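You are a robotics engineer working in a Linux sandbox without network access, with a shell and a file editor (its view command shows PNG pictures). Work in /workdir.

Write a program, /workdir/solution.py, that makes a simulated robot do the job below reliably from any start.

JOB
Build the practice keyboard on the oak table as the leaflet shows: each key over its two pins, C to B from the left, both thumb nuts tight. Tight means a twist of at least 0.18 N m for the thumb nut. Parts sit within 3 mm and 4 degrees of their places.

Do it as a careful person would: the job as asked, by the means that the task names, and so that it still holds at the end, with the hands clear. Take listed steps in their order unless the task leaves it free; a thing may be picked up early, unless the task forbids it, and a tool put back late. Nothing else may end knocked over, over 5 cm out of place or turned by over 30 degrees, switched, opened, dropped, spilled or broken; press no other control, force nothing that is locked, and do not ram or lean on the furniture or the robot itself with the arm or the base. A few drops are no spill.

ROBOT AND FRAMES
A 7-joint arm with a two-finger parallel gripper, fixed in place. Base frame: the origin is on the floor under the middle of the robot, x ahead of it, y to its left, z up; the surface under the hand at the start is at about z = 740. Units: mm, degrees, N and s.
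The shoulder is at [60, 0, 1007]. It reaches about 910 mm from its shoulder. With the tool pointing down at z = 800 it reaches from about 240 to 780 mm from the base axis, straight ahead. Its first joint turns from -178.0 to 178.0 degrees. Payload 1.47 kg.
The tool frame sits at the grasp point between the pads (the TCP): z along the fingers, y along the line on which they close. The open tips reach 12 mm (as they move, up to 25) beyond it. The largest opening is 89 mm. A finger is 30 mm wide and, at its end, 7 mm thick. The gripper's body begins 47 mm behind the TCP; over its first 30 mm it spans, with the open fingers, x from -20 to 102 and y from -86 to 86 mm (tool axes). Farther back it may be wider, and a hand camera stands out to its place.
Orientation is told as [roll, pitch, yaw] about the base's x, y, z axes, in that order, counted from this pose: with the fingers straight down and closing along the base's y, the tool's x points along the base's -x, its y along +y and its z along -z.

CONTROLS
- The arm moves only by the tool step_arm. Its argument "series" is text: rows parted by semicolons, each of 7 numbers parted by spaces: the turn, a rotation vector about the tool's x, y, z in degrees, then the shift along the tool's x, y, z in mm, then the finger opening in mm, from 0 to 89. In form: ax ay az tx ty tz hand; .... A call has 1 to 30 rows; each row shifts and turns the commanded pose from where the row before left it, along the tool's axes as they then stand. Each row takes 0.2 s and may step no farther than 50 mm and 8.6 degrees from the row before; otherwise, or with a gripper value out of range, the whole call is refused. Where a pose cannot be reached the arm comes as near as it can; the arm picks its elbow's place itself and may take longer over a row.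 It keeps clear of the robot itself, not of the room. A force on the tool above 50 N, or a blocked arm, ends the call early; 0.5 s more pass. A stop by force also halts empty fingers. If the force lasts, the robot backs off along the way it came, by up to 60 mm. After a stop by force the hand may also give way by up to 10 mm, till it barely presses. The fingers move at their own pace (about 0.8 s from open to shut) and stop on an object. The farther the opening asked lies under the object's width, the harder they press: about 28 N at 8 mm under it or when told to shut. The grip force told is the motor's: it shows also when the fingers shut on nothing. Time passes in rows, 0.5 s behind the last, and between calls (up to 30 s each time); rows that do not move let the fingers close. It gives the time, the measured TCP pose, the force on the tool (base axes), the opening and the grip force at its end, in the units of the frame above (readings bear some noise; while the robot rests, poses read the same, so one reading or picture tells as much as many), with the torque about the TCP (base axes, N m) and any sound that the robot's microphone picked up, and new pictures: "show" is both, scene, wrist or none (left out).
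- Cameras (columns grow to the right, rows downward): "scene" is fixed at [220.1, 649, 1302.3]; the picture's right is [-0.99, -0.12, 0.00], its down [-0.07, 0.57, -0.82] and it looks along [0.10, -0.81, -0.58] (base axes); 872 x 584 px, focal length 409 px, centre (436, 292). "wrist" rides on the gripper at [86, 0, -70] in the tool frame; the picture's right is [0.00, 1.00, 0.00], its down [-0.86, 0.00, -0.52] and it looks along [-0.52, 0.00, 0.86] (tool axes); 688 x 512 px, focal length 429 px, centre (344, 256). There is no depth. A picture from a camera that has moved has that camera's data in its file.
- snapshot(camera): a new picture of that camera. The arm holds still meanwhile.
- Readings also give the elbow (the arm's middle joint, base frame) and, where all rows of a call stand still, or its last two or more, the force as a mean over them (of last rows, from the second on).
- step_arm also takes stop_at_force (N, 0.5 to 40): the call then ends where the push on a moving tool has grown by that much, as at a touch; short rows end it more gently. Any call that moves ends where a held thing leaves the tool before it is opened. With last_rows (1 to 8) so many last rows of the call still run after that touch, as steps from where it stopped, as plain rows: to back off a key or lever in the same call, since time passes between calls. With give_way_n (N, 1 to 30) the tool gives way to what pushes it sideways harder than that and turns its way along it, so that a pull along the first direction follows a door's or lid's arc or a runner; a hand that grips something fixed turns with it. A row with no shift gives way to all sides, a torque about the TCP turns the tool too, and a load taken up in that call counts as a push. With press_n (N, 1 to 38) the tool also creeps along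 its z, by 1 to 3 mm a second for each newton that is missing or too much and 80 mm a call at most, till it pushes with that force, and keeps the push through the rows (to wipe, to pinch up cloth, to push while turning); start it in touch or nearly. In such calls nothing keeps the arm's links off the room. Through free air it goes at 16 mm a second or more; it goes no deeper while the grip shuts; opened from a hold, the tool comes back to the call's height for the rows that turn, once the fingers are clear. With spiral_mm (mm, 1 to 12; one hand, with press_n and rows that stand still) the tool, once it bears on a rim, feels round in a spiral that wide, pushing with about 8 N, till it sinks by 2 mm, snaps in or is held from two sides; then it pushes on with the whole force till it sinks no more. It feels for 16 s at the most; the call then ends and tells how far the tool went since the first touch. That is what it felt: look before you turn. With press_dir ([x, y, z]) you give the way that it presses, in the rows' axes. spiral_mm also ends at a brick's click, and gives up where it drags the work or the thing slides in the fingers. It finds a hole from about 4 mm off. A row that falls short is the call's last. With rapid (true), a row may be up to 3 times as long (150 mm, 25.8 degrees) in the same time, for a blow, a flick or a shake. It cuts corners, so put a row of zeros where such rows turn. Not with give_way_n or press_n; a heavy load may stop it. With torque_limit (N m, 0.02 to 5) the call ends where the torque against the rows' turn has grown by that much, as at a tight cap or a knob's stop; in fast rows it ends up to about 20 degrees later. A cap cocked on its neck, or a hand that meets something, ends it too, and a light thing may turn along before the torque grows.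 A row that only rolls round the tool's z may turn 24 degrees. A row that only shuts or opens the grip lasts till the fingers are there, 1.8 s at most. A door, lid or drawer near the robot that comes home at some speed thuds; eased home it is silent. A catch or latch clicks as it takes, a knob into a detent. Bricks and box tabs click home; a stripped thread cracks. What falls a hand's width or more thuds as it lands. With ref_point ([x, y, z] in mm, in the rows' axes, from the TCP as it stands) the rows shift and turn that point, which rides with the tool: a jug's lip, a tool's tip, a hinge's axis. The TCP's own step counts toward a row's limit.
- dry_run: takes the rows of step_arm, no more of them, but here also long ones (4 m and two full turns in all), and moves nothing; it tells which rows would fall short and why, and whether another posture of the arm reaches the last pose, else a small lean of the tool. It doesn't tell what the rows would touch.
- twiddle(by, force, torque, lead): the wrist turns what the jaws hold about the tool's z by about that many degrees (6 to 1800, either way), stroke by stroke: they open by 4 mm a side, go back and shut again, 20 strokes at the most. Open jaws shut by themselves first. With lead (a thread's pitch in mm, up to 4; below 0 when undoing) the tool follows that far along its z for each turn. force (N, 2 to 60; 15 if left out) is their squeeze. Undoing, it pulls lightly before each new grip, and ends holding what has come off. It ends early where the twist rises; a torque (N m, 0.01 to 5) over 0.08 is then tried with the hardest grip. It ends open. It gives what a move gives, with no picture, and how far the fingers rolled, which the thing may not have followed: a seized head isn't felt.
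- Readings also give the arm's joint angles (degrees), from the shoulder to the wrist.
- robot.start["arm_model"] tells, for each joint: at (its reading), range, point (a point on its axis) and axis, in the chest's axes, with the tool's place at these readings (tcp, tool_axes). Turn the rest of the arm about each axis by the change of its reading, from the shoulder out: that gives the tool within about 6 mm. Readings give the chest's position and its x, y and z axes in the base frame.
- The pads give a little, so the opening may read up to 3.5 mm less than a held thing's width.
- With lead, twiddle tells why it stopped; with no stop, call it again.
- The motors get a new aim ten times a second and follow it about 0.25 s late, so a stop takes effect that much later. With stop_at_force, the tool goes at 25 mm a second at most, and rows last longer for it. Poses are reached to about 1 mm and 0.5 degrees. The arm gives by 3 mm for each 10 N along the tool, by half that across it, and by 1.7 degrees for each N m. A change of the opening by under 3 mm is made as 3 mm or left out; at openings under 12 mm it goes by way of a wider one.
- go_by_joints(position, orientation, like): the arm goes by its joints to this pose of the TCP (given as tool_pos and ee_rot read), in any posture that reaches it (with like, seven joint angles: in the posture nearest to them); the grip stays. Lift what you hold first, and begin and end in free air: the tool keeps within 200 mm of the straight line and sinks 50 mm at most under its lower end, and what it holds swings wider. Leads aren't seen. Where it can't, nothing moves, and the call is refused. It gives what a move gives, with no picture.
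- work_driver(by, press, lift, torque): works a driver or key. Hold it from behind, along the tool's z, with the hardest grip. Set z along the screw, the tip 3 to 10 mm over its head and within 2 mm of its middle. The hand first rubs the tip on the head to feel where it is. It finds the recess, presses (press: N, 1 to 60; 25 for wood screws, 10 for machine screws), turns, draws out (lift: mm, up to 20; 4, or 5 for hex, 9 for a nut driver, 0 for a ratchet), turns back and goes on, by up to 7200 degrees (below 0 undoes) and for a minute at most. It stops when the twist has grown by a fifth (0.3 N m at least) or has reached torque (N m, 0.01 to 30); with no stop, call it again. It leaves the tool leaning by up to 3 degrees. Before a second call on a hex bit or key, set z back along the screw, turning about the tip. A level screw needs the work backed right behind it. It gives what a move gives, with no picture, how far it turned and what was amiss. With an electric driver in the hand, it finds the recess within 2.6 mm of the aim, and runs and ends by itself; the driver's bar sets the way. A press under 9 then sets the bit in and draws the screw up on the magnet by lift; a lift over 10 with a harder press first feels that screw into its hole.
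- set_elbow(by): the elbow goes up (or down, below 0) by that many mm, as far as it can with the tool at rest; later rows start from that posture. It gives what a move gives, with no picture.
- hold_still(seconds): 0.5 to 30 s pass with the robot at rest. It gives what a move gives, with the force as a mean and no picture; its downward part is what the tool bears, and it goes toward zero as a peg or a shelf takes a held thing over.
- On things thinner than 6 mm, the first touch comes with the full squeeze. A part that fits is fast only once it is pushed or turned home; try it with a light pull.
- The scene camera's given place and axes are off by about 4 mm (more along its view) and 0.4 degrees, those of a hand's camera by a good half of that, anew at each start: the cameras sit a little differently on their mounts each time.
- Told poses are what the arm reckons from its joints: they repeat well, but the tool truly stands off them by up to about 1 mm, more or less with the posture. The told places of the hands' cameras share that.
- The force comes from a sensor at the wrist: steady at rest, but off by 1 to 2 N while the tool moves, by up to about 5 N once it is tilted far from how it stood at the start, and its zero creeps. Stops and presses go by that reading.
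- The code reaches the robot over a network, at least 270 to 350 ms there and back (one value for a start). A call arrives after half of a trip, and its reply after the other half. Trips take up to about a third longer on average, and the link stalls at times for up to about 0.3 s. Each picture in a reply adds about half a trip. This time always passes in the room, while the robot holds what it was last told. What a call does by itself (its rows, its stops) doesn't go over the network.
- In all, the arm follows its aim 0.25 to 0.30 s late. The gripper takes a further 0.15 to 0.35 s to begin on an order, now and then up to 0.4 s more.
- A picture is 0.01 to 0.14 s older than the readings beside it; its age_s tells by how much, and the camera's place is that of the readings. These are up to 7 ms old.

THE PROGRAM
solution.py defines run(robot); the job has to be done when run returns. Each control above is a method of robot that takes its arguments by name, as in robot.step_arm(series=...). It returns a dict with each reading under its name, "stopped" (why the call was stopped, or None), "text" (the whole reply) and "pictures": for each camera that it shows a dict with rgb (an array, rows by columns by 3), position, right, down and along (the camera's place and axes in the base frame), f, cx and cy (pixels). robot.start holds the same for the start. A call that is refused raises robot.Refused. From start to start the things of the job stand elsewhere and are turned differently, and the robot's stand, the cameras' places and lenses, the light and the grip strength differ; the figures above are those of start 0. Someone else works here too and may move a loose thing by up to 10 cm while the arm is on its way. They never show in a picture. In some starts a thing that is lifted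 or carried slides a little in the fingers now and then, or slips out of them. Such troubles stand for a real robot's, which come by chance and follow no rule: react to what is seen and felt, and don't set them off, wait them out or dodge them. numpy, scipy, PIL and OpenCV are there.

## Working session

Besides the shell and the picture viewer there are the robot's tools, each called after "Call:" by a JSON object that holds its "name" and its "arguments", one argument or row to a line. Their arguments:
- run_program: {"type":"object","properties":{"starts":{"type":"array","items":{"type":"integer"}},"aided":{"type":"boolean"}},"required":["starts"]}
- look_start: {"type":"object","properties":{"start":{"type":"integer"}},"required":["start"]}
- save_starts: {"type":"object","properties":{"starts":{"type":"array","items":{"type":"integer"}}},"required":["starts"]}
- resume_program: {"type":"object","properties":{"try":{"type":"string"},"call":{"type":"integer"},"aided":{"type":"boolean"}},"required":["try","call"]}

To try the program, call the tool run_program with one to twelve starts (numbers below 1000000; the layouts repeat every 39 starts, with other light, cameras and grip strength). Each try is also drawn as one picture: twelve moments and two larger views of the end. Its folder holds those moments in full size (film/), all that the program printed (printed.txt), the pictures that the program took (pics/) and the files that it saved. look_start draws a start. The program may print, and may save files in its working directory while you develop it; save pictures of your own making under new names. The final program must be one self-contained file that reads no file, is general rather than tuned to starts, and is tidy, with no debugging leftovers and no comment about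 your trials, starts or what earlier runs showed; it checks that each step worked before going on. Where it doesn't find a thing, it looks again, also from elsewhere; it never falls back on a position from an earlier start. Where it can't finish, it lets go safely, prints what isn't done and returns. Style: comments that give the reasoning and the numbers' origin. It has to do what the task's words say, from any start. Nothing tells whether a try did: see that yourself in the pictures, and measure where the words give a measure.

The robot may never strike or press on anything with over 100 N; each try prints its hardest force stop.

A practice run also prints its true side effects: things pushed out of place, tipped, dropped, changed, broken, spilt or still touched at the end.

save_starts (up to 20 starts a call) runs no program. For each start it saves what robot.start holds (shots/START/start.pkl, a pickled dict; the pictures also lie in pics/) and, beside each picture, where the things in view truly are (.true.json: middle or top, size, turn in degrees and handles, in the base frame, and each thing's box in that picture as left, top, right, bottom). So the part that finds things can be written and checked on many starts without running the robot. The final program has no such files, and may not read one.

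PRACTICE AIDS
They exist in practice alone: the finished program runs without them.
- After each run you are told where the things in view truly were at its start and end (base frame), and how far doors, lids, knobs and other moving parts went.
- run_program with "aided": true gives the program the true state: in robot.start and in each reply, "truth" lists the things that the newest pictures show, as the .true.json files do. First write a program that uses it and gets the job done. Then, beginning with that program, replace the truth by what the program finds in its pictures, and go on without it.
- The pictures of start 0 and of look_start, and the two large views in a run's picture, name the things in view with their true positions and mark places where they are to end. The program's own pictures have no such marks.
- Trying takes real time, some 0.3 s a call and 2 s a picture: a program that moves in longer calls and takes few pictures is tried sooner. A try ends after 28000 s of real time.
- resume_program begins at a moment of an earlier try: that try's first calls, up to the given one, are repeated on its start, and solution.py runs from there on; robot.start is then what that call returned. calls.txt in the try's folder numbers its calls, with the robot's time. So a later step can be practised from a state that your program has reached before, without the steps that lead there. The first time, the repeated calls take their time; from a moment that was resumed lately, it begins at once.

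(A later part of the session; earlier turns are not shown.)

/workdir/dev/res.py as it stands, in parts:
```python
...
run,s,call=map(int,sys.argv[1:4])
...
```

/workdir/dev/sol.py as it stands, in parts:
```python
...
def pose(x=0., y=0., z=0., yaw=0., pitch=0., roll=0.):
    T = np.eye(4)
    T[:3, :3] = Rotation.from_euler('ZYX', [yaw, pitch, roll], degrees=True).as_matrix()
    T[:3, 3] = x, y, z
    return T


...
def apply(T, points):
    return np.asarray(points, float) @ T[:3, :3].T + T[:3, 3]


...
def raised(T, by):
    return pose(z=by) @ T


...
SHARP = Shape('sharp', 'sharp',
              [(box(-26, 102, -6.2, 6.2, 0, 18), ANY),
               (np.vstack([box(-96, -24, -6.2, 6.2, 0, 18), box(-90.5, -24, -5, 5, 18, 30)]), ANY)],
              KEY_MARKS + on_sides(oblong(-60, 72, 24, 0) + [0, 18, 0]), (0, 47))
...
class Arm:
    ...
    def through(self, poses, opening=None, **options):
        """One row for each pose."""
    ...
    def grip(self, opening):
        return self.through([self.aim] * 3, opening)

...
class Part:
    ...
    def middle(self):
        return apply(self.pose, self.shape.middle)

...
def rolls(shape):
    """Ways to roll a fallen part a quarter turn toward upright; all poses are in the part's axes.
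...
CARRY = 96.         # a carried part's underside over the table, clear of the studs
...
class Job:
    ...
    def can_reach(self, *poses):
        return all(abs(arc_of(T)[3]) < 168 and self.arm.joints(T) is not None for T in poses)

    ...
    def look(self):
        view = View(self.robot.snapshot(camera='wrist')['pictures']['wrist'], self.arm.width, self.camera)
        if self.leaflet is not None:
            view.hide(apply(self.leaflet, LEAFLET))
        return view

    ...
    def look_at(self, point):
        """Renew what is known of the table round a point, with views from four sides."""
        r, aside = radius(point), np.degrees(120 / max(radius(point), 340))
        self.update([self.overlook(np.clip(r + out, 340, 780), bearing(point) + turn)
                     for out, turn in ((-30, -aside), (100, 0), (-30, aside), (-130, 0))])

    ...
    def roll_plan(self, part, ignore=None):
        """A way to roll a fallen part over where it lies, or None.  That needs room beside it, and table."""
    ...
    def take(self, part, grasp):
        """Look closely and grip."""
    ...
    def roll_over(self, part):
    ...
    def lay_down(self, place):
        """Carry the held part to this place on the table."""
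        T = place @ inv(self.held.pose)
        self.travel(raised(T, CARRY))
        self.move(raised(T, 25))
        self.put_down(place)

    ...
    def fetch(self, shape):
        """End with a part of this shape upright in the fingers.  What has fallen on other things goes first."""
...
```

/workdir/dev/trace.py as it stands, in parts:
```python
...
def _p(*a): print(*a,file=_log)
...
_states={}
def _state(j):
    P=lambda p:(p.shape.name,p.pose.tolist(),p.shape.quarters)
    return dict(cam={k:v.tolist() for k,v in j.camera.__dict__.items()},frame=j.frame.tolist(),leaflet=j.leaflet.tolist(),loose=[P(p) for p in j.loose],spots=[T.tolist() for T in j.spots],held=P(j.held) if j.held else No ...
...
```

```bash
cd /workdir; cat src/d_vision.py
```

```text
# ---------------------------------------------------------------- seeing

def sample(image, uv):
    """Colours at pixel positions of any array shape (pixel centres lie at +0.5)."""
    flat = (uv.reshape(-1, 2) - .5).astype(np.float32)
    padded = np.pad(flat, ((0, -len(flat) % 512), (0, 0))).reshape(-1, 512, 2)
    out = cv2.remap(image, padded, None, cv2.INTER_LINEAR, borderMode=cv2.BORDER_REPLICATE)
    return out.reshape(-1, *image.shape[2:])[:len(flat)].reshape(*uv.shape[:-1], *image.shape[2:])


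def camera_pose(picture):
    u, _, v = np.linalg.svd(np.array([picture['right'], picture['down'], picture['along']]).T)
    T = np.eye(4)
    T[:3, :3], T[:3, 3] = u @ v, picture['position']
    return T


class Camera:
    """The hand camera's place on the tool: as told, and the correction for how it really sits."""

    def __init__(self, picture, tool):
        self.on_tool = inv(tool) @ camera_pose(picture)
        self.correction = np.eye(4)


class View:
    def __init__(self, picture, opening, camera):
        self.image = picture['rgb'].astype(np.float32)
        self.f, self.centre = picture['f'], np.array([picture['cx'], picture['cy']])
        self.camera, self.told = camera, camera_pose(picture)
        self.tool = self.told @ inv(camera.on_tool)
        self.clear = np.zeros(self.image.shape[:2], np.uint8)
        self.clear[3:-3, 3:-3] = 1
        # Each finger hides the outline of a pad that widens into a knuckle.
        tip, inner = tip_length(opening), opening / 2
        for side in (-1, 1):
            for thick, start, end, half in ((8, 1, -24, 16), (14, -19, -46, 16), (60, -46, -62, 20)):
                self.hide(apply(self.tool, box(-half, half, side * inner, side * (inner + thick),
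                                               tip + start, tip + end)))

    def hide(self, corners):
        """Leave out the part of the picture that this convex thing fills."""
        fill = np.linspace(corners[:, None], corners[None], 12).reshape(-1, 3)
        fill = fill[(fill - self.eye[:3, 3]) @ self.eye[:3, 2] > 5]
        if len(fill):
            cv2.fillConvexPoly(self.clear, cv2.convexHull(np.round(self.project(fill)).astype(np.int32)), 0)

    @cached_property
    def holes(self):
        return find_holes(self)

    @cached_property
    def ridges(self):
        """How clear an edge (0 to 1) runs within a pixel of each place in the picture."""
        slope = np.hypot(*np.gradient(cv2.GaussianBlur(self.image, (0, 0), .8), axis=(0, 1))).max(2)
        return cv2.GaussianBlur(np.clip(slope / 4 - .5, 0, 1) * self.clear, (0, 0), .8)

    @property
    def eye(self):
        return self.told @ self.camera.correction

    def project(self, points, eye=None):
        eye = self.eye if eye is None else eye
        local = (points - eye[:3, 3]) @ eye[:3, :3]
        return local[..., :2] / np.maximum(local[..., 2:], 1.) * self.f + self.centre

    def on_level(self, uv, z):
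        """Where the rays through these pixels meet the height z."""
        eye = self.eye
        rays = np.c_[(uv - self.centre) / self.f, np.ones(len(uv))] @ eye[:3, :3].T
        return eye[:3, 3] + rays * (z - eye[2, 3]) / np.minimum(rays[:, 2:], -.05)

    def sees(self, uv):
        return sample(self.clear, uv) > 0

    def colours(self, points):
        uv = self.project(points)
        return sample(self.image, uv), self.sees(uv)


def grid(T, xs, ys):
    return apply(T, np.stack(np.broadcast_arrays(xs[:, None], ys[None, :], 0.), -1))


def mosaic(views, points):
    """Mean colour of these points over the views, and whether any view shows them."""
    total, count = 0, 0
    for view in views:
        colour, seen = view.colours(points)
        total, count = total + colour * seen[..., None], count + seen
    return total / np.maximum(count, 1)[..., None], count > 0


def outline(shape, T, view):
    """Points on the edges that the view shows of a shape at T, their outward normals in the picture, and tones."""
    spacing = 6 * np.linalg.norm(apply(T, shape.solids[0][0].mean(0)) - view.eye[:3, 3]) / view.f
    pieces = shape.solids + shape.patches
    flat = [view.project(apply(T, corners)).astype(np.float32) for corners, _ in pieces]
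    rings = [cv2.convexHull(uv, returnPoints=False)[:, 0] for uv in flat]
    sides = []
    for uv, ring in zip(flat, rings):
        along = uv[np.roll(ring, -1)] - uv[ring]
        sides.append(np.c_[along[:, 1], -along[:, 0]] / (np.linalg.norm(along, axis=1)[:, None] + 1e-9))
    points, normals, tones, owner = [], [], [], []
    for k, ((corners, tone), ring) in enumerate(zip(pieces, rings)):
        for a, b, normal in zip(corners[ring], corners[np.roll(ring, -1)], sides[k]):
            # Holes are small but tell the most, so they are sampled more densely.
            n = int(np.ceil(np.linalg.norm(b - a) / spacing * (1 if k < len(shape.solids) else 2)))
            points.append(a + (b - a) * (np.arange(n)[:, None] + 1) / (n + 1))
            normals += [normal] * n
            tones += [tone] * n
            owner += [k] * n
    points, normals, tones, owner = np.vstack(points), np.array(normals), np.array(tones), np.array(owner)
    uv = view.project(apply(T, points))
    keep = view.sees(uv + 3 * normals) & view.sees(uv - 3 * normals)
    for k in range(len(shape.solids)):
        hidden = np.all(((uv[:, None] - flat[k][rings[k]]) * sides[k]).sum(2) < 1.5, axis=1)
        keep &= ~(hidden & (owner != k) & (owner < len(shape.solids)))
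    return points[keep], normals[keep], tones[keep], owner[keep]


def find_edges(view, uv, normals, tones, reach):
    """The offset (pixels, outward) and strength of the clearest edge within reach of each point."""
    steps = np.arange(-reach - 1.5, reach + 1.51, .5)
    across = normals[:, ::-1] * [1, -1]
    line = uv[:, None] + steps[:, None] * normals[:, None]
    profile = sum(sample(view.image, line + k * across[:, None]) for k in (-1, 0, 1)) / 3
    drop, steps = profile[:, :-3] - profile[:, 3:], steps[:-3] + .75
    strength = np.where(tones.any(1)[:, None], np.maximum((drop * tones[:, None]).sum(2), 0),
                        np.linalg.norm(drop, axis=2) / 1.5)
    best = (strength * (1 - .3 * (steps / (reach + 1)) ** 2)).argmax(1)
    peak = strength[np.arange(len(uv)), best]
    weight = np.maximum(strength - peak[:, None] / 2, 0) * (abs(steps - steps[best][:, None]) <= 1.5)
    return (weight * steps).sum(1) / (weight.sum(1) + 1e-9), peak


EDGE = 6.   # grey levels across 1.5 pixels; grain and wood figure stay under it
ON_TABLE = np.array([10, 10, 1e-3, 1e-3, 1e-3, 5])


def fit(shape, T, views, leeway=ON_TABLE, reaches=(3, 1.5), calibrate=False):
    """Move a shape from T till its edges lie on those in the views.

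    leeway is how far it is expected to be off (shift and turn in its own axes).  With calibrate, the camera's
    correction is fitted too.  Returns the pose and, for each piece, [edge points in view, those that agree].
    """
    camera = views[0].camera
    leeway = np.r_[leeway, 5, 5, 5, .5, .5, .5] if calibrate else np.asarray(leeway, float)
    start, mount, x = T, camera.correction, np.zeros(len(leeway))

    def state(x):
        return start @ twist(x[:3], x[3:6]), mount @ twist(x[6:9], x[9:]) if calibrate else mount

    def misses(x):
        T, correction = state(x)
        return np.concatenate([((view.project(apply(T, points), view.told @ correction) - target) * normals).sum(1)
                               for view, points, target, normals in matches])

    tally = np.zeros((len(shape.solids + shape.patches), 2))
    for reach in reaches:
        matches, owners, tally = [], [], tally * 0
        for view in views:
            points, normals, tones, owner = outline(shape, T, view)
            if len(points):
                uv = view.project(apply(T, points))
                offset, strength = find_edges(view, uv, normals, tones, reach)
                clear = strength > EDGE
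                matches.append((view, points[clear], (uv + offset[:, None] * normals)[clear], normals[clear]))
                owners += list(owner[clear])
                np.add.at(tally[:, 0], owner, 1)
        if len(owners) < 8:
            return T, tally
        for scale in (reach, reach / 2, .5):
            miss = misses(x)
            J = np.stack([(misses(x + 1e-3 * unit) - miss) / 1e-3 for unit in np.eye(len(x))], 1)
            weight = 1 / (1 + (miss / scale) ** 2)
            x = x - np.linalg.solve(J.T @ (J * weight[:, None]) + np.diag(1 / leeway ** 2),
                                    J.T @ (weight * miss) + x / leeway ** 2)
        T, camera.correction = state(x)
        np.add.at(tally[:, 1], owners, abs(misses(x)) < 1.2)
    return T, tally


def agreement(tally):
    return tally[:, 1].sum() / max(tally[:, 0].sum(), 1)


def find_frame(views):
    """The frame's pose from its front felt, a green patch of 164 by 63, or None."""
    cell = 2.5
    xs, ys = np.arange(-300, 900, cell), np.arange(-800, 900, cell)
    colour, seen = mosaic(views, grid(pose(z=TABLE + 19), xs, ys))
    green = seen & (colour[..., 1] > 1.15 * colour[..., 0] + 5) & (colour[..., 1] > colour[..., 2] + 5)
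    best = (.6, None)
    for contour in cv2.findContours(green.astype(np.uint8), cv2.RETR_EXTERNAL, cv2.CHAIN_APPROX_SIMPLE)[0]:
        corners = cv2.boxPoints(cv2.minAreaRect(contour))[:, ::-1] * cell + [xs[0], ys[0]]
        short, long = sorted((corners[1] - corners[0], corners[2] - corners[1]), key=np.linalg.norm)
        if abs(np.linalg.norm(long) - 164) < 25 and abs(np.linalg.norm(short) - 63) < 20:
            for way in (short, -short):
                guess = pose(*corners.mean(0), TABLE, np.degrees(np.arctan2(way[1], way[0]))) @ pose(x=109.6)
                T, tally = fit(FRAME, guess, views, reaches=(10, 5, 3), leeway=[10, 10, 5, 1e-3, 1e-3, 5])
                best = max(best, (agreement(tally) + .3, T), key=lambda pair: pair[0])
    return None if best[1] is None else pose(*best[1][:2, 3], TABLE, yaw_of(best[1]))


def find_holes(view):
    """Pixels of dark spots that are lighter all round at 5.4 mm: just beyond any hole, just within any part."""
    cell, height, width = .7, *view.clear.shape
    foot = view.eye[:2, 3]
    corners = view.on_level(np.array([[0, 0], [width, 0], [0, height], [width, height]]), 762)[:, :2]
    low, high = np.maximum(corners.min(0), foot - 450), np.minimum(corners.max(0), foot + 450)
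    points = grid(pose(z=762), np.arange(low[0], high[0], cell), np.arange(low[1], high[1], cell))
    colour, seen = view.colours(points)
    light = cv2.GaussianBlur(np.log(colour + 12), (0, 0), 1.2)
    ring = cv2.circle(np.zeros((17, 17), np.uint8), (8, 8), 8, 1)
    depth = (cv2.erode(light, ring) - light).max(2) * cv2.erode(seen.astype(np.uint8), ring)
    found = []
    for i, j in np.argwhere((depth > .15) & (depth == cv2.dilate(depth, np.ones((13, 13))))):
        near = np.s_[max(i - 7, 0):i + 8, max(j - 7, 0):j + 8]
        weight = np.maximum(depth[near] - .2 * depth[i, j], 0)
        found.append((points[near] * weight[..., None]).sum((0, 1)) / weight.sum())
    return view.project(np.reshape(found, (-1, 3)))


class Part:
    def __init__(self, shape, T, score=1.):
        self.shape, self.pose, self.score = shape, T, score

    @property
    def middle(self):
        return apply(self.pose, self.shape.middle)

    @property
    def flat(self):
        """Whether it lies on the bare table with both ends."""
        z, front = apply(self.pose, self.shape.corners)[:, 2], self.shape.corners[:, 0] < self.shape.middle[0]
        return max(z[front].min(), z[~front].min()) < TABLE + 6 and abs(self.pose[2, 1]) < .2

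    def holds(self, points, margin=0.):
        """Which of these points lie inside it, or within the margin (one for each of its axes, if need be)."""
        local = apply(inv(self.pose), points)
        return np.any([np.all((local > corners.min(0) - margin) & (local < corners.max(0) + margin), -1)
                       for corners, _ in self.shape.solids], 0)

    def covers(self, points, margin):
        return self.holds(points, np.array([margin, margin, np.inf]))

    @property
    def spine(self):
        shape = self.shape
        return apply(self.pose, [[x, 0, shape.top - 6] for x in np.linspace(shape.front + 8, shape.back - 8, 30)])


def tint(views, T, points):
    """Median colour of these points of a part, or NaN where no view shows them."""
    colours = [c for colour, seen in (view.colours(apply(T, points)) for view in views) for c in colour[seen]]
    return np.median(colours, 0) + 4 if colours else np.full(3, np.nan)


def right_colours(shape, T, views):
    """Colours are compared as ratios, which exposure hardly changes.

    Against red, the table has 0.6 to 0.8 of green and 0.3 to 0.55 of blue, a key's tail over 0.83 and 0.54.
    """
    def along(z, *xs):
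        return tint(views, T, [[x, 0, z] for x in xs])

    if shape.kind in ('white', 'sharp'):
        tail, end = along(18, 10, 18, 26, 34), along(18, 60, 72, 84, 94)
        if not tail[1] > .8 * tail[0] or not tail[2] > .48 * tail[0] or end[1] < max(.79 * end[0], .5 * tail[1]):
            return False
        top = along(shape.height, -35, -45, -55, -65, -75, -85)
        if shape.kind == 'white':
            return top[2] > .8 * top[0] and top[1] > .6 * tail[1]
        return top[2] > .6 * top[0] and top[1] < .9 * tail[1]
    if shape.kind == 'nut':
        top = tint(views, T, circle(0, 8, 14))
        plain = any(seen.all() and np.ptp(colour[:, 0]) < .3 * top[0]
                    for colour, seen in (view.colours(apply(T, circle(0, 8, 14))) for view in views))
        return plain and top[1] > .66 * top[0] and top[2] < 1.02 * top[0] and top[0] > 90
    top = along(shape.height, -70, -45, -20, 20, 45, 70)
    return top[1] < .6 * top[0] if shape.kind == 'rail' else top[2] > .8 * top[0]


def dot_miss(shape, T, views):
    """How far (degrees) the hue of a white key's dot is from this key's; white and the grey letter add no hue."""
    disc = np.vstack([shape.dot, (shape.dot + shape.dot.mean(0)) / 2])
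    colours = np.vstack([colour[seen] for colour, seen in (view.colours(apply(T, disc)) for view in views)])
    if len(colours) < 12:
        return 180.
    r, g, b = colours.mean(0) / tint(views, T, [[x, 0, 18] for x in (-50, -70, -90, -105, -115)])
    return abs(wrap(np.degrees(np.arctan2(np.sqrt(3) * (g - b), 2 * r - g - b)) - shape.hue))


def confirm(shape, T, views, reaches=(3, 1.5)):
    """The part, if the views bear out a shape lying about at T; else None."""
    T, tally = fit(shape, T, views, reaches=reaches)
    solids, holes = tally[:len(shape.solids)], tally[len(shape.solids):]
    if solids[:, 0].min() < 8 or holes[:, 0].sum() < 4 or not right_colours(shape, T, views):
        return None
    score = min(agreement(solids), (solids[:, 1] / solids[:, 0]).min() + .2, agreement(holes) + .25)
    if shape.kind == 'white':
        score -= dot_miss(shape, T, views) / 150
    return Part(shape, T, score) if score > (.7 if shape.kind in ('nut', 'rail') else .5) else None


def sits(shape, goal, view):
    """Whether the view, taken from over the back of the frame, shows the part seated at goal."""
    T, tally = fit(shape, goal, [view], [.7, .4, .5, .2, .3, .4], (4, 2))
    if agreement(tally[:len(shape.solids)]) < .5 or np.linalg.norm((T - goal)[:2, 3]) > 2.5:
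        return False
    if shape.kind not in ('white', 'sharp'):
        return True
    # A key caught on its neighbour stands high in front, where the slanting view then shows it too far forward.
    y, front, plain = (shape.dot[:, 1].mean(), -148.5, -110) if shape.kind == 'white' else (0, -90.5, -70)
    own, inside, outside = (tint([view], goal, [[x, y + d, shape.height] for d in (-2, 0, 2)])
                            for x in (plain, front + 4.5, front - 7))
    return np.linalg.norm(outside - own) > 2 * np.linalg.norm(inside - own) + 20


def find_parts(views, frame):
    """The parts that lie the right way up on the table.  Holes at the right distance suggest them."""
    found, holes = [], [view.holes for view in views]
    for shapes, z in (([SHARP, *WHITE_KEYS.values()], 18), ([BLOCK], 32), ([RAIL], 14), ([NUT], 14)):
        spots = np.vstack([view.on_level(uv, TABLE + z) for view, uv in zip(views, holes)])
        spots = spots[~Part(BOARD, frame).covers(spots, 0), :2]
        spots = spots[~np.tril(np.linalg.norm(spots[:, None] - spots, axis=2) < 2, -1).any(1)]
        first, last = shapes[0].holes[0], shapes[0].holes[-1]
        apart = np.linalg.norm(spots[:, None] - spots, axis=2)
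        for i, j in np.argwhere(abs(apart - (last - first)) <= min(last - first, 3)):
            way = spots[j] - spots[i]
            T = pose(*(spots[i] + spots[j]) / 2, TABLE, np.degrees(np.arctan2(way[1], way[0])))
            T = T @ pose(-(first + last) / 2)
            if any(part.shape in shapes and part.score > .75 and abs(part.pose - T)[:3, 3].max() < 4
                   for part in found):
                continue
            near = [view for view in views
                    if view.colours(apply(T, [[x, 0, z] for x in (shapes[-1].front, 0, shapes[-1].back)]))[1].any()]
            for shape in shapes if near else ():
                if right_colours(shape, T, near) and (shape.kind != 'white' or dot_miss(shape, T, near) < 60):
                    found += filter(None, [confirm(shape, T, near, (4, 2, 1.5))])
    parts = []
    for part in sorted(found, key=lambda part: (part.shape is NUT, -part.score)):
        if not any(other.covers(part.spine, 2).any() for other in parts):
            parts.append(part)
    return parts


def straight_edges(views):
    """The ends of straight, roughly level edges that stand clear of the table, triangulated from the views."""
    slopes = [np.stack(np.gradient(cv2.GaussianBlur(view.image, (0, 0), 1), axis=(1, 0)), -1) for view in views]
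    heights = TABLE + np.array([(a, b) for a, b in product(np.arange(-6, 110, 2.), repeat=2) if abs(a - b) < 50])
    edges = []
    for view in views:
        lines = [cv2.createLineSegmentDetector().detect(channel.astype(np.uint8))[0]
                 for channel in (view.image[..., 0], view.image[..., 2])]
        for ends in np.vstack([found for found in lines if found is not None]).reshape(-1, 2, 2) + .5:
            if np.linalg.norm(ends[1] - ends[0]) < 45 or not view.sees(np.linspace(*ends, 5)).all():
                continue
            # Try all heights for the two ends: at the right ones every view has the same change of colour there.
            a, b = (view.on_level(np.tile(end, (len(heights), 1)), z[:, None]) for end, z in zip(ends, heights.T))
            points, changes = np.linspace(a, b, 12)[1:-1], []
            for other, slope in zip(views, slopes):
                uv = other.project(points)
                across = (uv[-1] - uv[0])[:, ::-1] * [1, -1] / np.linalg.norm(uv[-1] - uv[0], axis=1)[:, None]
                change = sum(sample(np.ascontiguousarray(slope[..., k]), uv) * across[:, k, None] for k in (0, 1))
                changes.append(change * other.sees(uv)[..., None])
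            own = changes[views.index(view)]
            match = sum(np.minimum((change * own).sum(2) / ((own ** 2).sum(2) + 4), 1.2) for change in changes).mean(0)
            best = match.argmax()
            if match[best] > 2 and heights[best].mean() > TABLE + 8:
                edges.append(np.array([a[best], b[best]]))
    return edges


def askew(way, frame):
    """The angle between a direction and the nearest of the frame's axes."""
    return abs((np.degrees(np.arctan2(way[1], way[0])) - yaw_of(frame) + 45) % 90 - 45)


def likeness(shape, T, tally, views):
    """How well a fitted shape, lying any way up, accounts for what the views show."""
    solids, patches = tally[:len(shape.solids)], tally[len(shape.solids):]
    r, g, b = tint(views, T, [[x, 0, shape.top] for x in (-12, 10, 18, 26, 34, 60)])
    if not {'rail': g < .6 * r, 'block': b > .8 * r}.get(shape.kind, g > .8 * r and b > .48 * r):
        return 0.
    score = min(agreement(solids), ((solids[:, 1] + 2) / (solids[:, 0] + 4)).min() + .3)
    if patches[:, 0].sum() > 10:
        score += .4 * (agreement(patches) - .5)
    if shape.kind == 'white':   # the ivory on its top is bluer than the wood under it
        blue = []
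        for z, way in ((18, 1), (0, -1)):
            face = T @ shape.turn @ pose(-70, 0, z)
            facing = [view for view in views if way * apply(inv(face), view.eye[:3, 3])[2] > 50]
            r, _, b = tint(facing, face, [[x, 0, 0] for x in range(-45, 40, 5)])
            blue.append(way * (b / r - .72))
        score += np.clip(blue, -.1, .1)[~np.isnan(blue)].sum()
    return score


def poses_along(shape, edges, views):
    """Poses that lay an upper edge of the shape along one of these edges, the likeliest first."""
    guesses, slides = [], np.arange(shape.front + 20, shape.back - 20, 3.)
    for edge, turn, side in product(edges, (0, 180), (-.5, .5)):
        T = edge @ pose(yaw=turn) @ pose(0, side * shape.width, -shape.top)
        hits, count = np.zeros(len(slides)), 100.
        for view in views:
            uv = view.project(apply(T, outline(shape, T, view)[0] - slides[:, None, None] * [1, 0, 0]))
            if uv.size:
                hits, count = hits + sample(view.ridges, uv).sum(1), count + view.sees(uv).sum(1)
        guesses.append(((hits / count).max(), T @ pose(-slides[(hits / count).argmax()])))
    return [T for _, T in sorted(guesses, key=lambda guess: -guess[0])]


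def find_fallen(views, wanted, known, frame):
    """Long parts that lie any way up, on the table or on other things; wanted tells how many of each shape.

    Edges that belong to nothing known suggest them.  On the frame only what lies askew is told from the rest.
    """
    def accounted_for(points, margin, parts=known):
        on_frame = Part(BOARD, frame).covers(points, 6).mean() > .8 and askew(points[-1] - points[0], frame) < 2.5
        return on_frame or any(part.holds(points, margin).mean() > .6 for part in parts)

    edges, options, found = [], [], []
    for ends in sorted(straight_edges(views), key=lambda ends: -np.linalg.norm(ends[1] - ends[0])):
        repeated = any(abs(apply(inv(edge), ends) * [0, 1, .5]).max() < 2 for edge in edges)
        if not repeated and not accounted_for(np.linspace(*ends, 10), np.array([5, 3, 12])):
            dx, dy, dz = ends[1] - ends[0]
            edges.append(pose(*ends.mean(0), *np.degrees([np.arctan2(dy, dx), -np.arctan2(dz, np.hypot(dx, dy))])))
    # The rail is the same upside down.
    for shape in (rolled(shape, quarters) for shape in wanted for quarters in range(2 if shape is RAIL else 4)):
        guesses = [T for T in poses_along(shape, edges[:30], views) if not accounted_for(Part(shape, T).spine, 0)]
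        for T in guesses[:8]:
            T, tally = fit(shape, T, views, [10, 5, 8, 5, 4, 3], (6, 3, 1.5))
            part = Part(shape, T, likeness(shape, T, tally, views))
            if part.score > .65 and tally[:, 0].sum() > 150 and part.spine[:, 2].min() > TABLE:
                options.append(part)
    for part in sorted(options, key=lambda part: -part.score):
        if sum(other.shape.upright is part.shape.upright for other in found) < wanted[part.shape.upright] \
                and not accounted_for(part.spine, 0) and not accounted_for(part.spine, np.array([0, 5, 20]), found):
            if part.flat:
                level = pose(*part.pose[:2, 3], TABLE, yaw_of(part.pose)) @ part.shape.rest
                part.pose = fit(part.shape, level, views)[0]
            found.append(part)
    return found


def find_leaflet(views, frame):
    """The middle of the leaflet's lower edge: 443 mm of white paper that begin behind the frame."""
    best, xs, ys = (-np.inf, None), np.arange(110, 420, 3.), np.arange(-600, 600, 5.)
    colour, _ = mosaic(views, grid(frame @ pose(z=3), np.arange(-200, 720, 3.), np.arange(-750, 750, 3.)))
    paper = np.clip(colour.min(2) / (colour.max(2) + 20), .4, .75).astype(np.float32)
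    for yaw in range(-30, 31):
        strip = sample(paper, (grid(pose(yaw=yaw), xs, ys)[..., 1::-1] + [750, 200]) / 3 + .5)
        step = cv2.blur(strip[3:] - strip[:-3], (89, 2), borderType=cv2.BORDER_CONSTANT)
        i, j = np.unravel_index(step.argmax(), step.shape)
        best = max(best, (step[i, j], frame @ pose(yaw=yaw) @ pose(xs[i] + 3, ys[j])), key=lambda b: b[0])
    return best[1] if best[0] > .08 else None
```

```bash
cd /workdir/dev; cat trace.py x4.py res.py sm.py tr.sh mk.py; ls ../runs/023_start8; grep -n "ROLL" ../runs/023_start8/printed.txt | head -30
```

```text
import sys as _sys, pickle as _pickle, time as _time
_log=open('trace.txt','w',buffering=1);_views=[];_J=[]
def _p(*a): print(*a,file=_log)
def _who():
    f=_sys._getframe(2);n=[]
    while f:
        if f.f_code.co_name[0] not in '_<' and 'solution' in f.f_code.co_filename and f.f_code.co_name not in('run','through','note','order','line','arrive','swing'): n.append(f.f_code.co_name)
        f=f.f_back
    return '<'.join(n[:3])
def _rel(T):
    F=_J[0].frame if _J and _J[0].frame is not None else np.eye(4)
    T=inv(F)@T;return '(%.2f %.2f %.2f | %.2f %.2f %.2f)'%(*T[:3,3],*Rotation.from_matrix(T[:3,:3] if T[2,2]>-.5 else T[:3,:3]*[1,-1,-1]).as_euler('ZYX',degrees=True))
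class _Robot:
    def __init__(s,r): s.r=r;s.start=r.start;s.Refused=r.Refused;s.n=globals().get('_N0',0)
    def __getattr__(s,k):
        def call(**kw):
            s.n+=1
            try: o=getattr(s.r,k)(**kw)
            except s.Refused as e: _p('#%d'%s.n,k,_who(),'REFUSED',e);raise
            if 'tool_pos' in o:
                T=pose(*o['tool_pos'],*o['ee_rot'][::-1]);T[:3,:3]=T[:3,:3]@LEVEL
                extra=[l for l in o['text'].split('\n') if l.split(':')[0] not in('t','tool_pos','ee_rot','wrist_force','moment','width','grasp_force','joint angles','elbow','chest position','chest axes','mean force') and 'joints allow' not in l]
                extra=[l[:110] for l in extra]
                _p('#%d t%.0f'%(s.n,o['t']),k if k!='step_arm' else '',_who(),_rel(T),'F',*o['wrist_force'],'M',*o['moment'],'w',o['width'],o['grasp_force'],'q',*[int(x) for x in o['joint angles']],*extra)
            else: _p('#%d'%s.n,k,_who(),'view',len(_views))
            return o
        return call
_look=Job.look
def _look2(self):
    v=_look(self);v.fits=[];v.opening=self.arm.width;v.label=_sys._getframe(1).f_code.co_name;_views.append(v);return v
Job.look=_look2
_fit=fit
def fit(shape,T,views,*a,**k):
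    R,t=_fit(shape,T,views,*a,**k);w=_who()
    if 'find_' not in w and 'update' not in w:
        _p('   fit',shape.name,w,_rel(R),'moved',(inv(T)@R)[:3,3].round(2),turn_of(inv(T)@R).round(2),t.astype(int).tolist())
        for v in views: getattr(v,'fits',[]).append((shape.name,R))
    if k.get('calibrate'): c=views[0].camera.correction;_p('   mount',c[:3,3].round(2),turn_of(c).round(3))
    return R,t
_ti=Trouble.__init__
def _ti2(s,*a): _p('   !! TROUBLE',*a,_who());_ti(s,*a)
Trouble.__init__=_ti2
_ji=Job.__init__
def _ji2(s,r): _J.append(s);_ji(s,r)
Job.__init__=_ji2
_fp=find_parts
def find_parts(views,*a,**k):
    P=_fp(views,*a,**k);_p('   parts',len(P),*['%s(%.0f,%.0f,%.0f)%.2f'%(p.shape.name[:3],*p.middle[:2],yaw_of(p.pose),p.score) for p in P]);return P
_ff=find_fallen
def find_fallen(views,wanted,*a):
    P=_ff(views,wanted,*a);_p('   fallen',[x.name for x in wanted],'views',[_views.index(v) for v in views],*['%s q%d %s %.2f %s'%(p.shape.name,p.shape.quarters,_rel(p.pose),p.score,'flat' if p.flat else 'RAISED') for p in P]);return P
_states={}
def _state(j):
    P=lambda p:(p.shape.name,p.pose.tolist(),p.shape.quarters)
    return dict(cam={k:v.tolist() for k,v in j.camera.__dict__.items()},frame=j.frame.tolist(),leaflet=j.leaflet.tolist(),loose=[P(p) for p in j.loose],spots=[T.tolist() for T in j.spots],held=P(j.held) if j.held else None,todo=[[p.name for p in st] for st in j.todo],opening=j.arm.opening,aim=j.arm.aim.tolist())
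_in=Job.install
def _in2(s,place,*a):
    _p('==',place.name,'at call',s.robot.n);_states[s.robot.n]=_state(s);return _in(s,place,*a)
Job.install=_in2
def _save():
    _pickle.dump(_states,open('jobs.pkl','wb'))
    j=_J[0];_pickle.dump(dict(views=[(v.told,v.opening,v.label,v.fits) for v in _views],cam=j.camera.__dict__,frame=j.frame,leaflet=j.leaflet,loose=[(p.shape.name,p.pose) for p in j.loose]),open('state.pkl','wb'))
    _p('cpu',_time.process_time())
_run=run
def run(robot):
    try: _run(_Robot(robot))
    finally: _save()
def _topple(self,part,way):
    arm=self.arm;sh=part.shape
    R=[r for r in rolls(sh) if np.sign(r.after.pose[1,3])==way and self.can_reach(part.pose@r.turn[0],part.pose@r.turn[-1],part.pose@r.turn[0]@pose(z=-CARRY),raised(part.pose@r.wipe[-1],CARRY))][0]
    self.roll_plan=lambda *a:R
    self.roll_over(part);del self.roll_plan
def _build(self):
    F=self.frame
    for k,shape in enumerate([self.todo[0][0].shape,SHARP,BLOCK,RAIL]):
        self.fetch(shape)
        place=F@pose(-90,310,0,90)@pose(-shape.middle[0]);self.lay_down(place);self.look_at(apply(place,shape.middle))
        near=lambda:min(self.loose,key=lambda p:np.linalg.norm(p.middle-apply(place,shape.middle)))
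        for way in (1,-1,-1,1):
            p=near();q=p.shape.quarters
            if q==0: _topple(self,p,way)
            else: self.roll_over(p)
            _p('ROLL',shape.name,q,'->',near().shape.name,near().shape.quarters)
        p=near()
        if p.shape.quarters: self.roll_over(p);_p('ROLL',near().shape.quarters)
        p=near()
        if p.shape.quarters: return
        if k<3:
            self.take(p,self.upright_grasp(p));self.lift();self.lay_down(F@pose(150+45*k,350,0,90)@pose(-shape.middle[0]) if k else F@pose(-185,330,0,90)@pose(-shape.middle[0]))
Job.build=_build
# usage: res.py RUN START CALL [tails]  -> solution.py that resumes from the job state saved at that call
import sys,pickle,subprocess,numpy as np
run,s,call=map(int,sys.argv[1:4])
S=pickle.load(open(f'/workdir/runs/{run:03d}_start{s}/jobs.pkl','rb'))[call]
st=pickle.load(open(f'/workdir/shots/{s%39}/start.pkl','rb'))
A={k:st[k] for k in('arm_model','chest axes','chest position')}
open('/workdir/dev/_res.py','w').write(f'''
_N0={call};_S={S!r};_A={A!r}
def _resume_init(s,robot):
    robot.start={{**robot.start,**_A}}
    SH={{x.name:x for x in [*WHITE_KEYS.values(),SHARP,BLOCK,RAIL,NUT]}}
    P=lambda p:Part(rolled(SH[p[0]],p[2] if p[2:] else 0),np.array(p[1]))
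    real=Camera.__init__;Camera.__init__=lambda c,*a:c.__dict__.update({{k:np.array(v) for k,v in _S['cam'].items()}})
    robot.start['pictures']={{'wrist':None}};_real_init(s,robot)
    s.frame,s.leaflet=np.array(_S['frame']),np.array(_S['leaflet']);s.loose=[P(p) for p in _S['loose']]
    s.spots=[np.array(T) for T in _S['spots']];s.held=_S['held'] and P(_S['held'])
    s.todo=[[p for p in st if p.name in sum(_S['todo'],[])] for st in STEPS];s.arm.opening=_S['opening']
    s.built=[Part(p.shape,s.frame@p.pose) for p in sum(STEPS,[]) if p.name not in sum(_S['todo'],[])]
_real_init=Job.__init__;Job.__init__=_resume_init;Job.survey=lambda s:None
''')
subprocess.run(['python','/workdir/dev/mk.py','_res.py',*sys.argv[4:],'trace.py'])
import re,sys,glob
run=int(sys.argv[1])
for f in sorted(glob.glob(f'/workdir/runs/{run:03d}_start{sys.argv[2] if sys.argv[2:] else "*"}/trace.txt')):
    out=[];p='';last=None;L=open(f).read().split('\n')
    def add(x):
        global last
        if p!=last: out.append(f'| {p}:');last=p
        out.append(x)
    for l in L:
        if l.startswith('=='): p=re.sub(r' key| end block| thumb','',l[3:].split(' at call')[0]).replace(' sharp','#')
        elif 'found no way' in l: continue
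        elif 'TROUBLE' in l:
            m=l.split('TROUBLE ')[1].strip();m=re.sub(r'stopped in row \d+: |; the commanded.*measured one|order<|arrive<|<install|<build|<fetch|the ','',m);add('!'+m[:60]+'!')
        elif l.startswith('   parts'): add('p'+l.split()[1])
        elif l.startswith('   fallen'): add('F['+','.join(a[:5]+b+c[0] for a,b,c in re.findall(r'(\w+ ?\w*) (q\d) \(.*?\) \S+ (\w+)',l))+']')
        elif 'DROP' in l or 'ROLL' in l: add(l.strip())
        elif ' spiral<' in l or '<spiral' in l: add('s')
        elif 'stopped' in l and 'feel<lower' in l and 'nut' not in p and 'key rail'!=p and p not in('left','right'): add('x')
        elif 'stopped' in l and 'force on the tool changed' not in l and 'twiddle' not in l and 'left the tool' not in l: add(l.split()[0]+l[l.index('stopped'):][:70])
    print(f.split('/')[-2],*out,L[-2][:9])
#!/bin/bash
# tr.sh RUN START FROM_PATTERN N
f=$(printf "/workdir/runs/%03d_start%s/trace.txt" $1 $2)
grep -m1 -A${4:-30} -- "$3" $f | grep -v "snapshot" | sed 's/<install//; s/<build//; s/line<move/mv/; s/line<feel/feel/; s/<fetch//g' | cut -c1-${5:-175}
import sys,glob
src=''.join(open(f).read() for f in sorted(glob.glob('/workdir/src/[a-z]_*.py')))
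open('/workdir/dev/sol.py','w').write(src)
for t in sys.argv[1:]: src+='\n\n'+open('/workdir/dev/'+t).read()
open('/workdir/solution.py','w').write(src)
calls.txt
film
film.png
jobs.pkl
pics
printed.txt
solution.py
state.pkl
trace.txt
```

```bash
cd /workdir/dev; grep -n "roll_over\|ROLL\|fallen" ../runs/023_start8/trace.txt | grep -v "snapshot\|overlook" | sed -n '/ROLL B key/,$p' | tail -62 | cut -c1-230
```

```text
108:#254 t459  move<roll_over (-134.72 208.58 134.92 | 86.01 0.30 -32.80) F 0.0 -1.2 -0.4 M 0.18 -0.04 0.07 w 23.5 0.0 q 91 -5 -15 146 -62 22 1
119:ROLL B key 1 -> B key 0
163:#304 t556 go_by_joints travel<take<roll_over (-58.49 248.18 142.72 | 89.81 -0.10 15.00) F -0.2 1.1 0.5 M -0.13 -0.04 0.03 w 49.6 0.1 q 71 28 0 91 7 73 -66
165:   fit sharp take<roll_over (-89.59 307.83 0.82 | 89.88 -0.00 -0.00) moved [-0.47  0.1  -0.  ] [ 0.   -0.   -0.07] [[33, 33], [67, 52], [14, 14], [0, 0]]
166:#306 t558  move<take<roll_over (-70.94 248.04 98.92 | 89.81 -0.10 15.10) F -0.1 0.8 0.2 M -0.1 -0.02 0.01 w 19.5 0.1 q 71 29 0 97 7 66 -66
167:#307 t559  move<take<roll_over (-73.91 247.75 85.22 | 89.81 -0.10 15.00) F 0.0 0.8 0.2 M -0.09 -0.01 0.0 w 19.5 0.1 q 71 29 0 99 7 64 -66
168:#308 t562  feel<take<roll_over (-83.59 248.67 49.72 | 89.81 -0.10 15.10) F 0.3 0.9 0.5 M -0.1 0.02 0.01 w 19.5 0.0 q 71 31 1 102 7 59 -66
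169:#309 t564  grip<take<roll_over (-83.31 248.25 50.02 | 89.71 -0.10 15.00) F 0.7 1.3 1.3 M -0.09 0.01 -0.02 w 10.7 28.2 q 71 31 1 102 7 59 -66
170:#310 t568  roll_over (-124.32 248.10 44.12 | 90.11 -0.00 -33.10) F -1.2 -1.3 3.2 M 0.09 -0.15 0.04 w 10.5 27.7 q 101 16 -25 136 -88 10 29
171:#311 t570  grip<roll_over (-123.97 247.75 43.32 | 89.71 -0.00 -33.10) F 0.1 -1.5 -0.2 M 0.2 0.0 0.08 w 15.5 0.0 q 101 17 -24 136 -88 11 30
172:#312 t572  roll_over (-142.28 248.10 43.02 | 89.71 -0.00 -33.10) F 0.0 -1.3 0.0 M 0.18 0.0 0.07 w 15.5 0.1 q 103 14 -24 138 -89 12 32
173:#313 t575  move<roll_over (-142.21 247.61 138.62 | 89.71 -0.10 -33.10) F 0.0 -1.5 -0.1 M 0.2 -0.02 0.08 w 15.5 0.1 q 101 -3 -20 143 -61 22 1
184:   fallen ['sharp'] views [32, 33, 34, 35] sharp q3 (-103.83 307.15 0.82 | 91.59 -0.00 -0.00) 1.03 flat
185:ROLL sharp 0 -> sharp 3
187:#324 t599 go_by_joints travel<take<roll_over (-135.72 344.62 124.52 | 91.71 -0.00 -14.90) F 0.1 -0.8 0.1 M 0.12 0.01 0.0 w 50.0 0.0 q 86 12 3 122 -19 35 -32
189:   fit sharp take<roll_over (-104.01 306.94 0.82 | 91.64 -0.00 -0.00) moved [-0.2   0.18 -0.  ] [-0.   -0.    0.05] [[98, 89], [68, 46], [36, 36], [36, 36], [134, 63]]
190:#326 t602  move<take<roll_over (-124.40 344.48 80.62 | 91.71 -0.00 -14.90) F -0.1 -0.7 0.1 M 0.11 -0.01 0.0 w 26.0 0.1 q 86 19 2 122 -22 29 -30
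191:#327 t603  move<take<roll_over (-121.22 343.70 65.82 | 91.81 -0.00 -14.90) F 0.0 -1.0 -0.1 M 0.16 -0.01 0.02 w 26.0 0.0 q 86 21 2 121 -23 27 -29
192:#328 t607  feel<take<roll_over (-111.96 344.77 30.32 | 91.71 -0.00 -14.90) F -0.1 -0.7 0.1 M 0.1 -0.02 0.0 w 26.0 0.2 q 88 27 -1 120 -23 23 -28
193:#329 t608  grip<take<roll_over (-111.60 344.84 30.72 | 91.71 -0.00 -14.90) F -0.1 -0.9 0.2 M 0.14 0.0 0.01 w 19.1 27.7 q 88 27 -1 120 -23 23 -28
194:#330 t612  roll_over (-82.75 345.83 33.92 | 91.81 -0.20 33.00) F 0.5 2.2 0.1 M -0.21 0.0 0.08 w 19.1 28.2 q 68 60 15 58 3 89 -58
195:#331 t614  grip<roll_over (-82.97 346.04 33.62 | 91.71 -0.10 33.10) F 0.0 1.9 0.1 M -0.22 -0.03 0.1 w 24.4 0.0 q 68 60 15 58 3 89 -57
196:#332 t616  roll_over (-65.64 345.55 34.92 | 91.71 -0.10 33.00) F 0.1 1.8 0.3 M -0.19 -0.01 0.08 w 24.4 0.1 q 69 65 15 49 3 94 -58
197:#333 t619  move<roll_over (-66.21 345.83 131.42 | 91.81 -0.10 33.00) F 0.2 1.6 0.3 M -0.18 0.02 0.07 w 24.4 0.1 q 69 61 16 41 3 106 -55
208:   fallen ['sharp'] views [37, 38, 39, 40] sharp q3 (-97.43 307.75 0.82 | 91.67 -0.00 -0.00) 1.10 flat
209:ROLL sharp 3 -> sharp 3
211:#344 t643 go_by_joints travel<take<roll_over (-128.71 312.31 123.12 | 91.71 0.10 -14.80) F -0.1 -0.9 0.2 M 0.14 -0.02 0.02 w 50.0 0.2 q 86 10 0 126 -17 33 -36
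213:   fit sharp take<roll_over (-97.45 307.51 0.82 | 91.69 -0.00 -0.00) moved [-0.24  0.03 -0.  ] [-0.   -0.    0.03] [[82, 82], [72, 54], [36, 36], [8, 8], [142, 73]]
214:#346 t645  move<take<roll_over (-116.27 313.02 80.42 | 91.61 0.10 -14.80) F -0.1 -0.7 0.2 M 0.1 -0.01 0.0 w 26.0 0.1 q 85 16 0 125 -20 27 -34
215:#347 t646  move<take<roll_over (-113.23 313.09 66.82 | 91.61 0.10 -14.90) F -0.4 -0.9 0.0 M 0.14 -0.06 0.0 w 26.0 0.1 q 85 19 -1 125 -20 25 -33
216:#348 t650  feel<take<roll_over (-103.82 313.30 31.82 | 91.61 0.10 -14.90) F -0.4 -0.6 0.3 M 0.08 -0.06 -0.01 w 26.0 0.0 q 85 24 -2 123 -22 21 -32
217:#349 t652  grip<take<roll_over (-104.04 313.37 31.62 | 91.71 0.10 -14.90) F 0.1 -0.5 0.3 M 0.13 -0.03 0.0 w 18.9 28.1 q 85 24 -2 123 -22 21 -32
218:#350 t655  roll_over (-75.47 314.22 33.12 | 91.61 0.10 33.00) F 0.0 2.1 -0.1 M -0.24 -0.04 0.12 w 18.9 27.7 q 67 57 12 63 5 88 -61
219:#351 t657  grip<roll_over (-75.47 314.08 32.92 | 91.61 0.10 32.90) F 0.0 2.2 0.1 M -0.27 0.0 0.11 w 23.9 0.0 q 67 57 12 63 5 88 -61
220:#352 t659  roll_over (-59.21 314.93 34.92 | 91.61 0.10 32.90) F 0.0 2.0 0.3 M -0.21 -0.03 0.11 w 23.9 0.1 q 67 61 12 55 4 92 -61
221:#353 t662  move<roll_over (-58.43 315.28 131.92 | 91.61 0.10 32.80) F 0.4 2.2 0.0 M -0.27 0.06 0.09 w 23.9 0.0 q 67 56 13 49 4 103 -58
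232:   fallen ['sharp'] views [42, 43, 44, 45] sharp q3 (-94.60 307.65 0.82 | 92.25 -0.00 -0.00) 1.04 flat
233:ROLL sharp 3 -> sharp 3
235:#364 t684 go_by_joints travel<take<roll_over (-125.81 312.52 124.12 | 92.51 -0.10 -15.00) F -0.1 -0.6 0.1 M 0.1 -0.02 0.0 w 49.6 0.2 q 86 10 0 126 -17 32 -37
237:   fit sharp take<roll_over (-94.65 307.56 0.82 | 92.29 -0.00 -0.00) moved [-0.09  0.05 -0.  ] [-0.   -0.    0.04] [[84, 84], [70, 53], [36, 36], [12, 12], [140, 72]]
238:#366 t687  move<take<roll_over (-114.15 312.59 80.12 | 92.41 -0.20 -15.10) F 0.0 -0.7 0.2 M 0.1 0.01 0.01 w 25.6 0.2 q 85 16 0 125 -19 26 -35
239:#367 t688  move<take<roll_over (-109.98 312.38 66.62 | 92.41 -0.20 -15.10) F -0.3 -0.7 0.1 M 0.1 -0.05 0.0 w 25.6 0.1 q 85 19 -1 125 -20 24 -35
240:#368 t691  feel<take<roll_over (-101.35 313.23 31.12 | 92.41 -0.20 -15.00) F 0.0 -0.8 0.3 M 0.12 0.0 0.01 w 25.6 0.1 q 85 25 -2 123 -22 20 -33
241:#369 t694  grip<take<roll_over (-100.50 313.65 30.92 | 92.41 -0.20 -15.10) F -0.3 -0.6 0.1 M 0.12 -0.04 0.0 w 18.9 28.0 q 85 25 -2 123 -22 20 -33
242:#370 t697  roll_over (-72.15 314.72 33.12 | 92.51 -0.00 32.80) F 0.4 2.0 -0.5 M -0.24 0.03 0.08 w 18.9 27.6 q 67 58 12 62 4 89 -62
243:#371 t699  grip<roll_over (-72.29 314.58 32.92 | 92.51 -0.00 32.80) F 0.3 1.9 0.0 M -0.23 0.04 0.09 w 23.9 0.0 q 67 58 12 62 4 89 -62
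244:#372 t701  roll_over (-56.45 315.43 34.92 | 92.51 0.10 32.80) F 0.4 1.9 0.1 M -0.22 0.03 0.08 w 23.9 0.1 q 67 62 12 53 4 93 -62
245:#373 t704  move<roll_over (-55.74 314.72 131.72 | 92.51 -0.00 32.80) F 0.4 2.0 -0.1 M -0.24 0.05 0.08 w 23.9 0.1 q 67 57 13 46 4 105 -59
256:   fallen ['sharp'] views [47, 48, 49, 50] sharp q3 (-90.15 307.46 0.82 | 93.52 -0.00 -0.00) 1.04 flat
257:ROLL sharp 3 -> sharp 3
259:#384 t727 go_by_joints travel<take<roll_over (-121.93 311.74 124.12 | 93.41 -0.00 -15.00) F -0.4 -1.1 0.0 M 0.15 -0.05 0.02 w 50.0 0.0 q 83 10 2 126 -17 32 -38
261:   fit sharp take<roll_over (-90.19 306.87 0.82 | 93.54 -0.00 -0.00) moved [-0.59  0.07 -0.  ] [-0.   -0.    0.02] [[84, 84], [70, 52], [36, 36], [10, 10], [140, 88]]
262:#386 t729  move<take<roll_over (-109.34 312.03 80.12 | 93.41 0.10 -15.00) F -0.5 -0.7 0.2 M 0.11 -0.06 0.0 w 26.0 0.0 q 82 17 1 125 -20 26 -36
263:#387 t730  move<take<roll_over (-106.16 311.67 66.42 | 93.41 0.10 -15.00) F 0.0 -0.5 0.3 M 0.08 0.0 0.02 w 26.0 0.0 q 85 19 -1 124 -20 24 -36
264:#388 t734  feel<take<roll_over (-96.68 311.39 30.92 | 93.41 0.10 -14.90) F -0.1 -0.8 0.3 M 0.12 -0.01 0.02 w 26.0 0.0 q 84 25 -2 123 -22 20 -35
265:#389 t736  grip<take<roll_over (-97.11 312.81 31.32 | 93.41 0.10 -15.00) F 0.1 -0.4 0.9 M 0.14 -0.01 0.01 w 18.9 27.7 q 85 25 -2 123 -22 20 -35
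266:#390 t739  roll_over (-67.83 314.65 33.52 | 93.61 0.20 32.90) F 0.1 2.1 -0.5 M -0.25 -0.01 0.1 w 18.9 27.6 q 67 60 13 58 3 91 -62
267:#391 t741  grip<roll_over (-67.76 314.15 32.92 | 93.61 -0.20 33.10) F 0.3 1.9 0.1 M -0.21 0.03 0.08 w 23.9 0.1 q 66 60 13 59 3 91 -62
268:#392 t743  roll_over (-51.00 314.65 35.62 | 93.61 -0.20 33.10) F 0.4 2.1 0.3 M -0.22 0.03 0.08 w 23.9 0.0 q 67 65 13 49 2 96 -62
269:#393 t745  move<roll_over (-51.22 314.72 130.72 | 93.61 -0.20 33.10) F 0.3 2.2 -0.2 M -0.27 0.03 0.09 w 23.9 0.0 q 67 61 14 41 3 107 -60
280:   fallen ['sharp'] views [52, 53, 54, 55] sharp q3 (-86.02 307.54 0.82 | 94.23 -0.00 -0.00) 1.02 flat
281:ROLL 3
```

```bash
cd /workdir/dev; cat >> trace.py <<'EOF'
def _mark(s,label=''):
    _p('==',label,'at call',s.robot.n);_states[s.robot.n]=_state(s)
EOF
cat > x5.py <<'EOF'
def _topple(self,part,way):
    arm=self.arm;sh=part.shape
    R=[r for r in rolls(sh) if np.sign(r.after.pose[1,3])==way and self.can_reach(part.pose@r.turn[0],part.pose@r.turn[-1],part.pose@r.turn[0]@pose(z=-CARRY),raised(part.pose@r.wipe[-1],CARRY))][0]
    self.roll_plan=lambda *a:R
    self.roll_over(part);del self.roll_plan
def _build(self):
    F=self.frame;shape=SHARP;arm=self.arm
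    self.fetch(shape)
    place=F@pose(-90,310,0,90)@pose(-shape.middle[0]);self.lay_down(place);self.look_at(apply(place,shape.middle))
    near=lambda:min(self.loose,key=lambda p:np.linalg.norm(p.middle-apply(place,shape.middle)))
    _topple(self,near(),1);_mark(self,'side')
    part=near();roll=self.roll_plan(part)
    self.take(part,roll.grasp);self.look()
    arm.through([part.pose@T for T in roll.turn[:7]],stop_at_force=20);self.look()
    arm.through([part.pose@T for T in roll.turn[7:]],stop_at_force=20);self.look()
    arm.grip(arm.width+5);self.look()
    for k in (2,4,6):
        arm.through([part.pose@T for T in roll.wipe[k-1:k+1]],stop_at_force=15);self.look()
Job.build=_build
EOF
python res.py 20 8 182 x5.py
```

```text
(no output)
```

Call:
{"name": "resume_program", "arguments": {
  "try": "020_start8",
  "call": 182
}}

```text
start 8: the program ran to its end; ended at 418 s after 64 calls; force stops 0; side effects: none; picture: runs/024_start8/film.png
truly, at the start (base frame, mm): red dot key middle [177.0, 566.0, 749.0], turned 49.0 degrees; orange dot key middle [293.0, 668.0, 749.0], turned 42.0 degrees; yellow dot key middle [88.0, 445.0, 749.0], turned 46.0 degrees; green dot key middle [245.0, 588.0, 749.0], turned 44.0 degrees; blue dot key middle [124.0, 491.0, 749.0], turned 46.0 degrees; purple dot key middle [275.0, 622.0, 749.0], turned 45.0 degrees; pink dot key middle [163.0, 509.0, 749.0], turned 45.0 degrees; sharp key middle [488.0, 43.0, 755.0], turned 42.0 degrees; sharp key middle [489.0, 95.0, 755.0], turned -138.0 degrees; sharp key middle [533.0, 111.0, 755.0], turned -135.0 degrees; sharp key middle [547.0, 151.0, 755.0], turned -136.0 degrees; sharp key middle [563.0, 187.0, 755.0], turned -137.0 degrees; end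 block middle [634.0, 193.0, 756.0], turned -137.0 degrees; end block middle [691.0, 253.0, 756.0], turned -144.0 degrees; key rail middle [305.0, 206.0, 747.0], turned -49.0 degrees; thumb nut middle [595.0, -43.0, 747.0], turned 138.0 degrees
truly, at the end (base frame, mm): orange dot key middle [376.0, 400.0, 778.0], turned -45.0 degrees; yellow dot key middle [392.0, 383.0, 778.0], turned -45.0 degrees; green dot key middle [409.0, 367.0, 778.0], turned -45.0 degrees; blue dot key middle [425.0, 350.0, 778.0], turned -45.0 degrees; purple dot key middle [442.0, 334.0, 778.0], turned -45.0 degrees; pink dot key middle [459.0, 317.0, 778.0], turned -46.0 degrees; sharp key middle [130.0, 527.0, 746.0], turned -145.0 degrees; sharp key middle [489.0, 95.0, 755.0], turned -138.0 degrees; sharp key middle [533.0, 111.0, 755.0], turned -135.0 degrees; sharp key middle [547.0, 151.0, 755.0], turned -136.0 degrees; sharp key middle [563.0, 187.0, 755.0], turned -137.0 degrees; end block middle [634.0, 193.0, 756.0], turned -137.0 degrees; end block middle [691.0, 253.0, 756.0], turned -144.0 degrees; key rail middle [305.0, 206.0, 747.0], turned -49.0 degrees; thumb nut middle [595.0, -43.0, 747.0], turned 138.0 degrees; thumb nut middle [656.0, 70.0, 747.0], turned -33.0 degrees
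```

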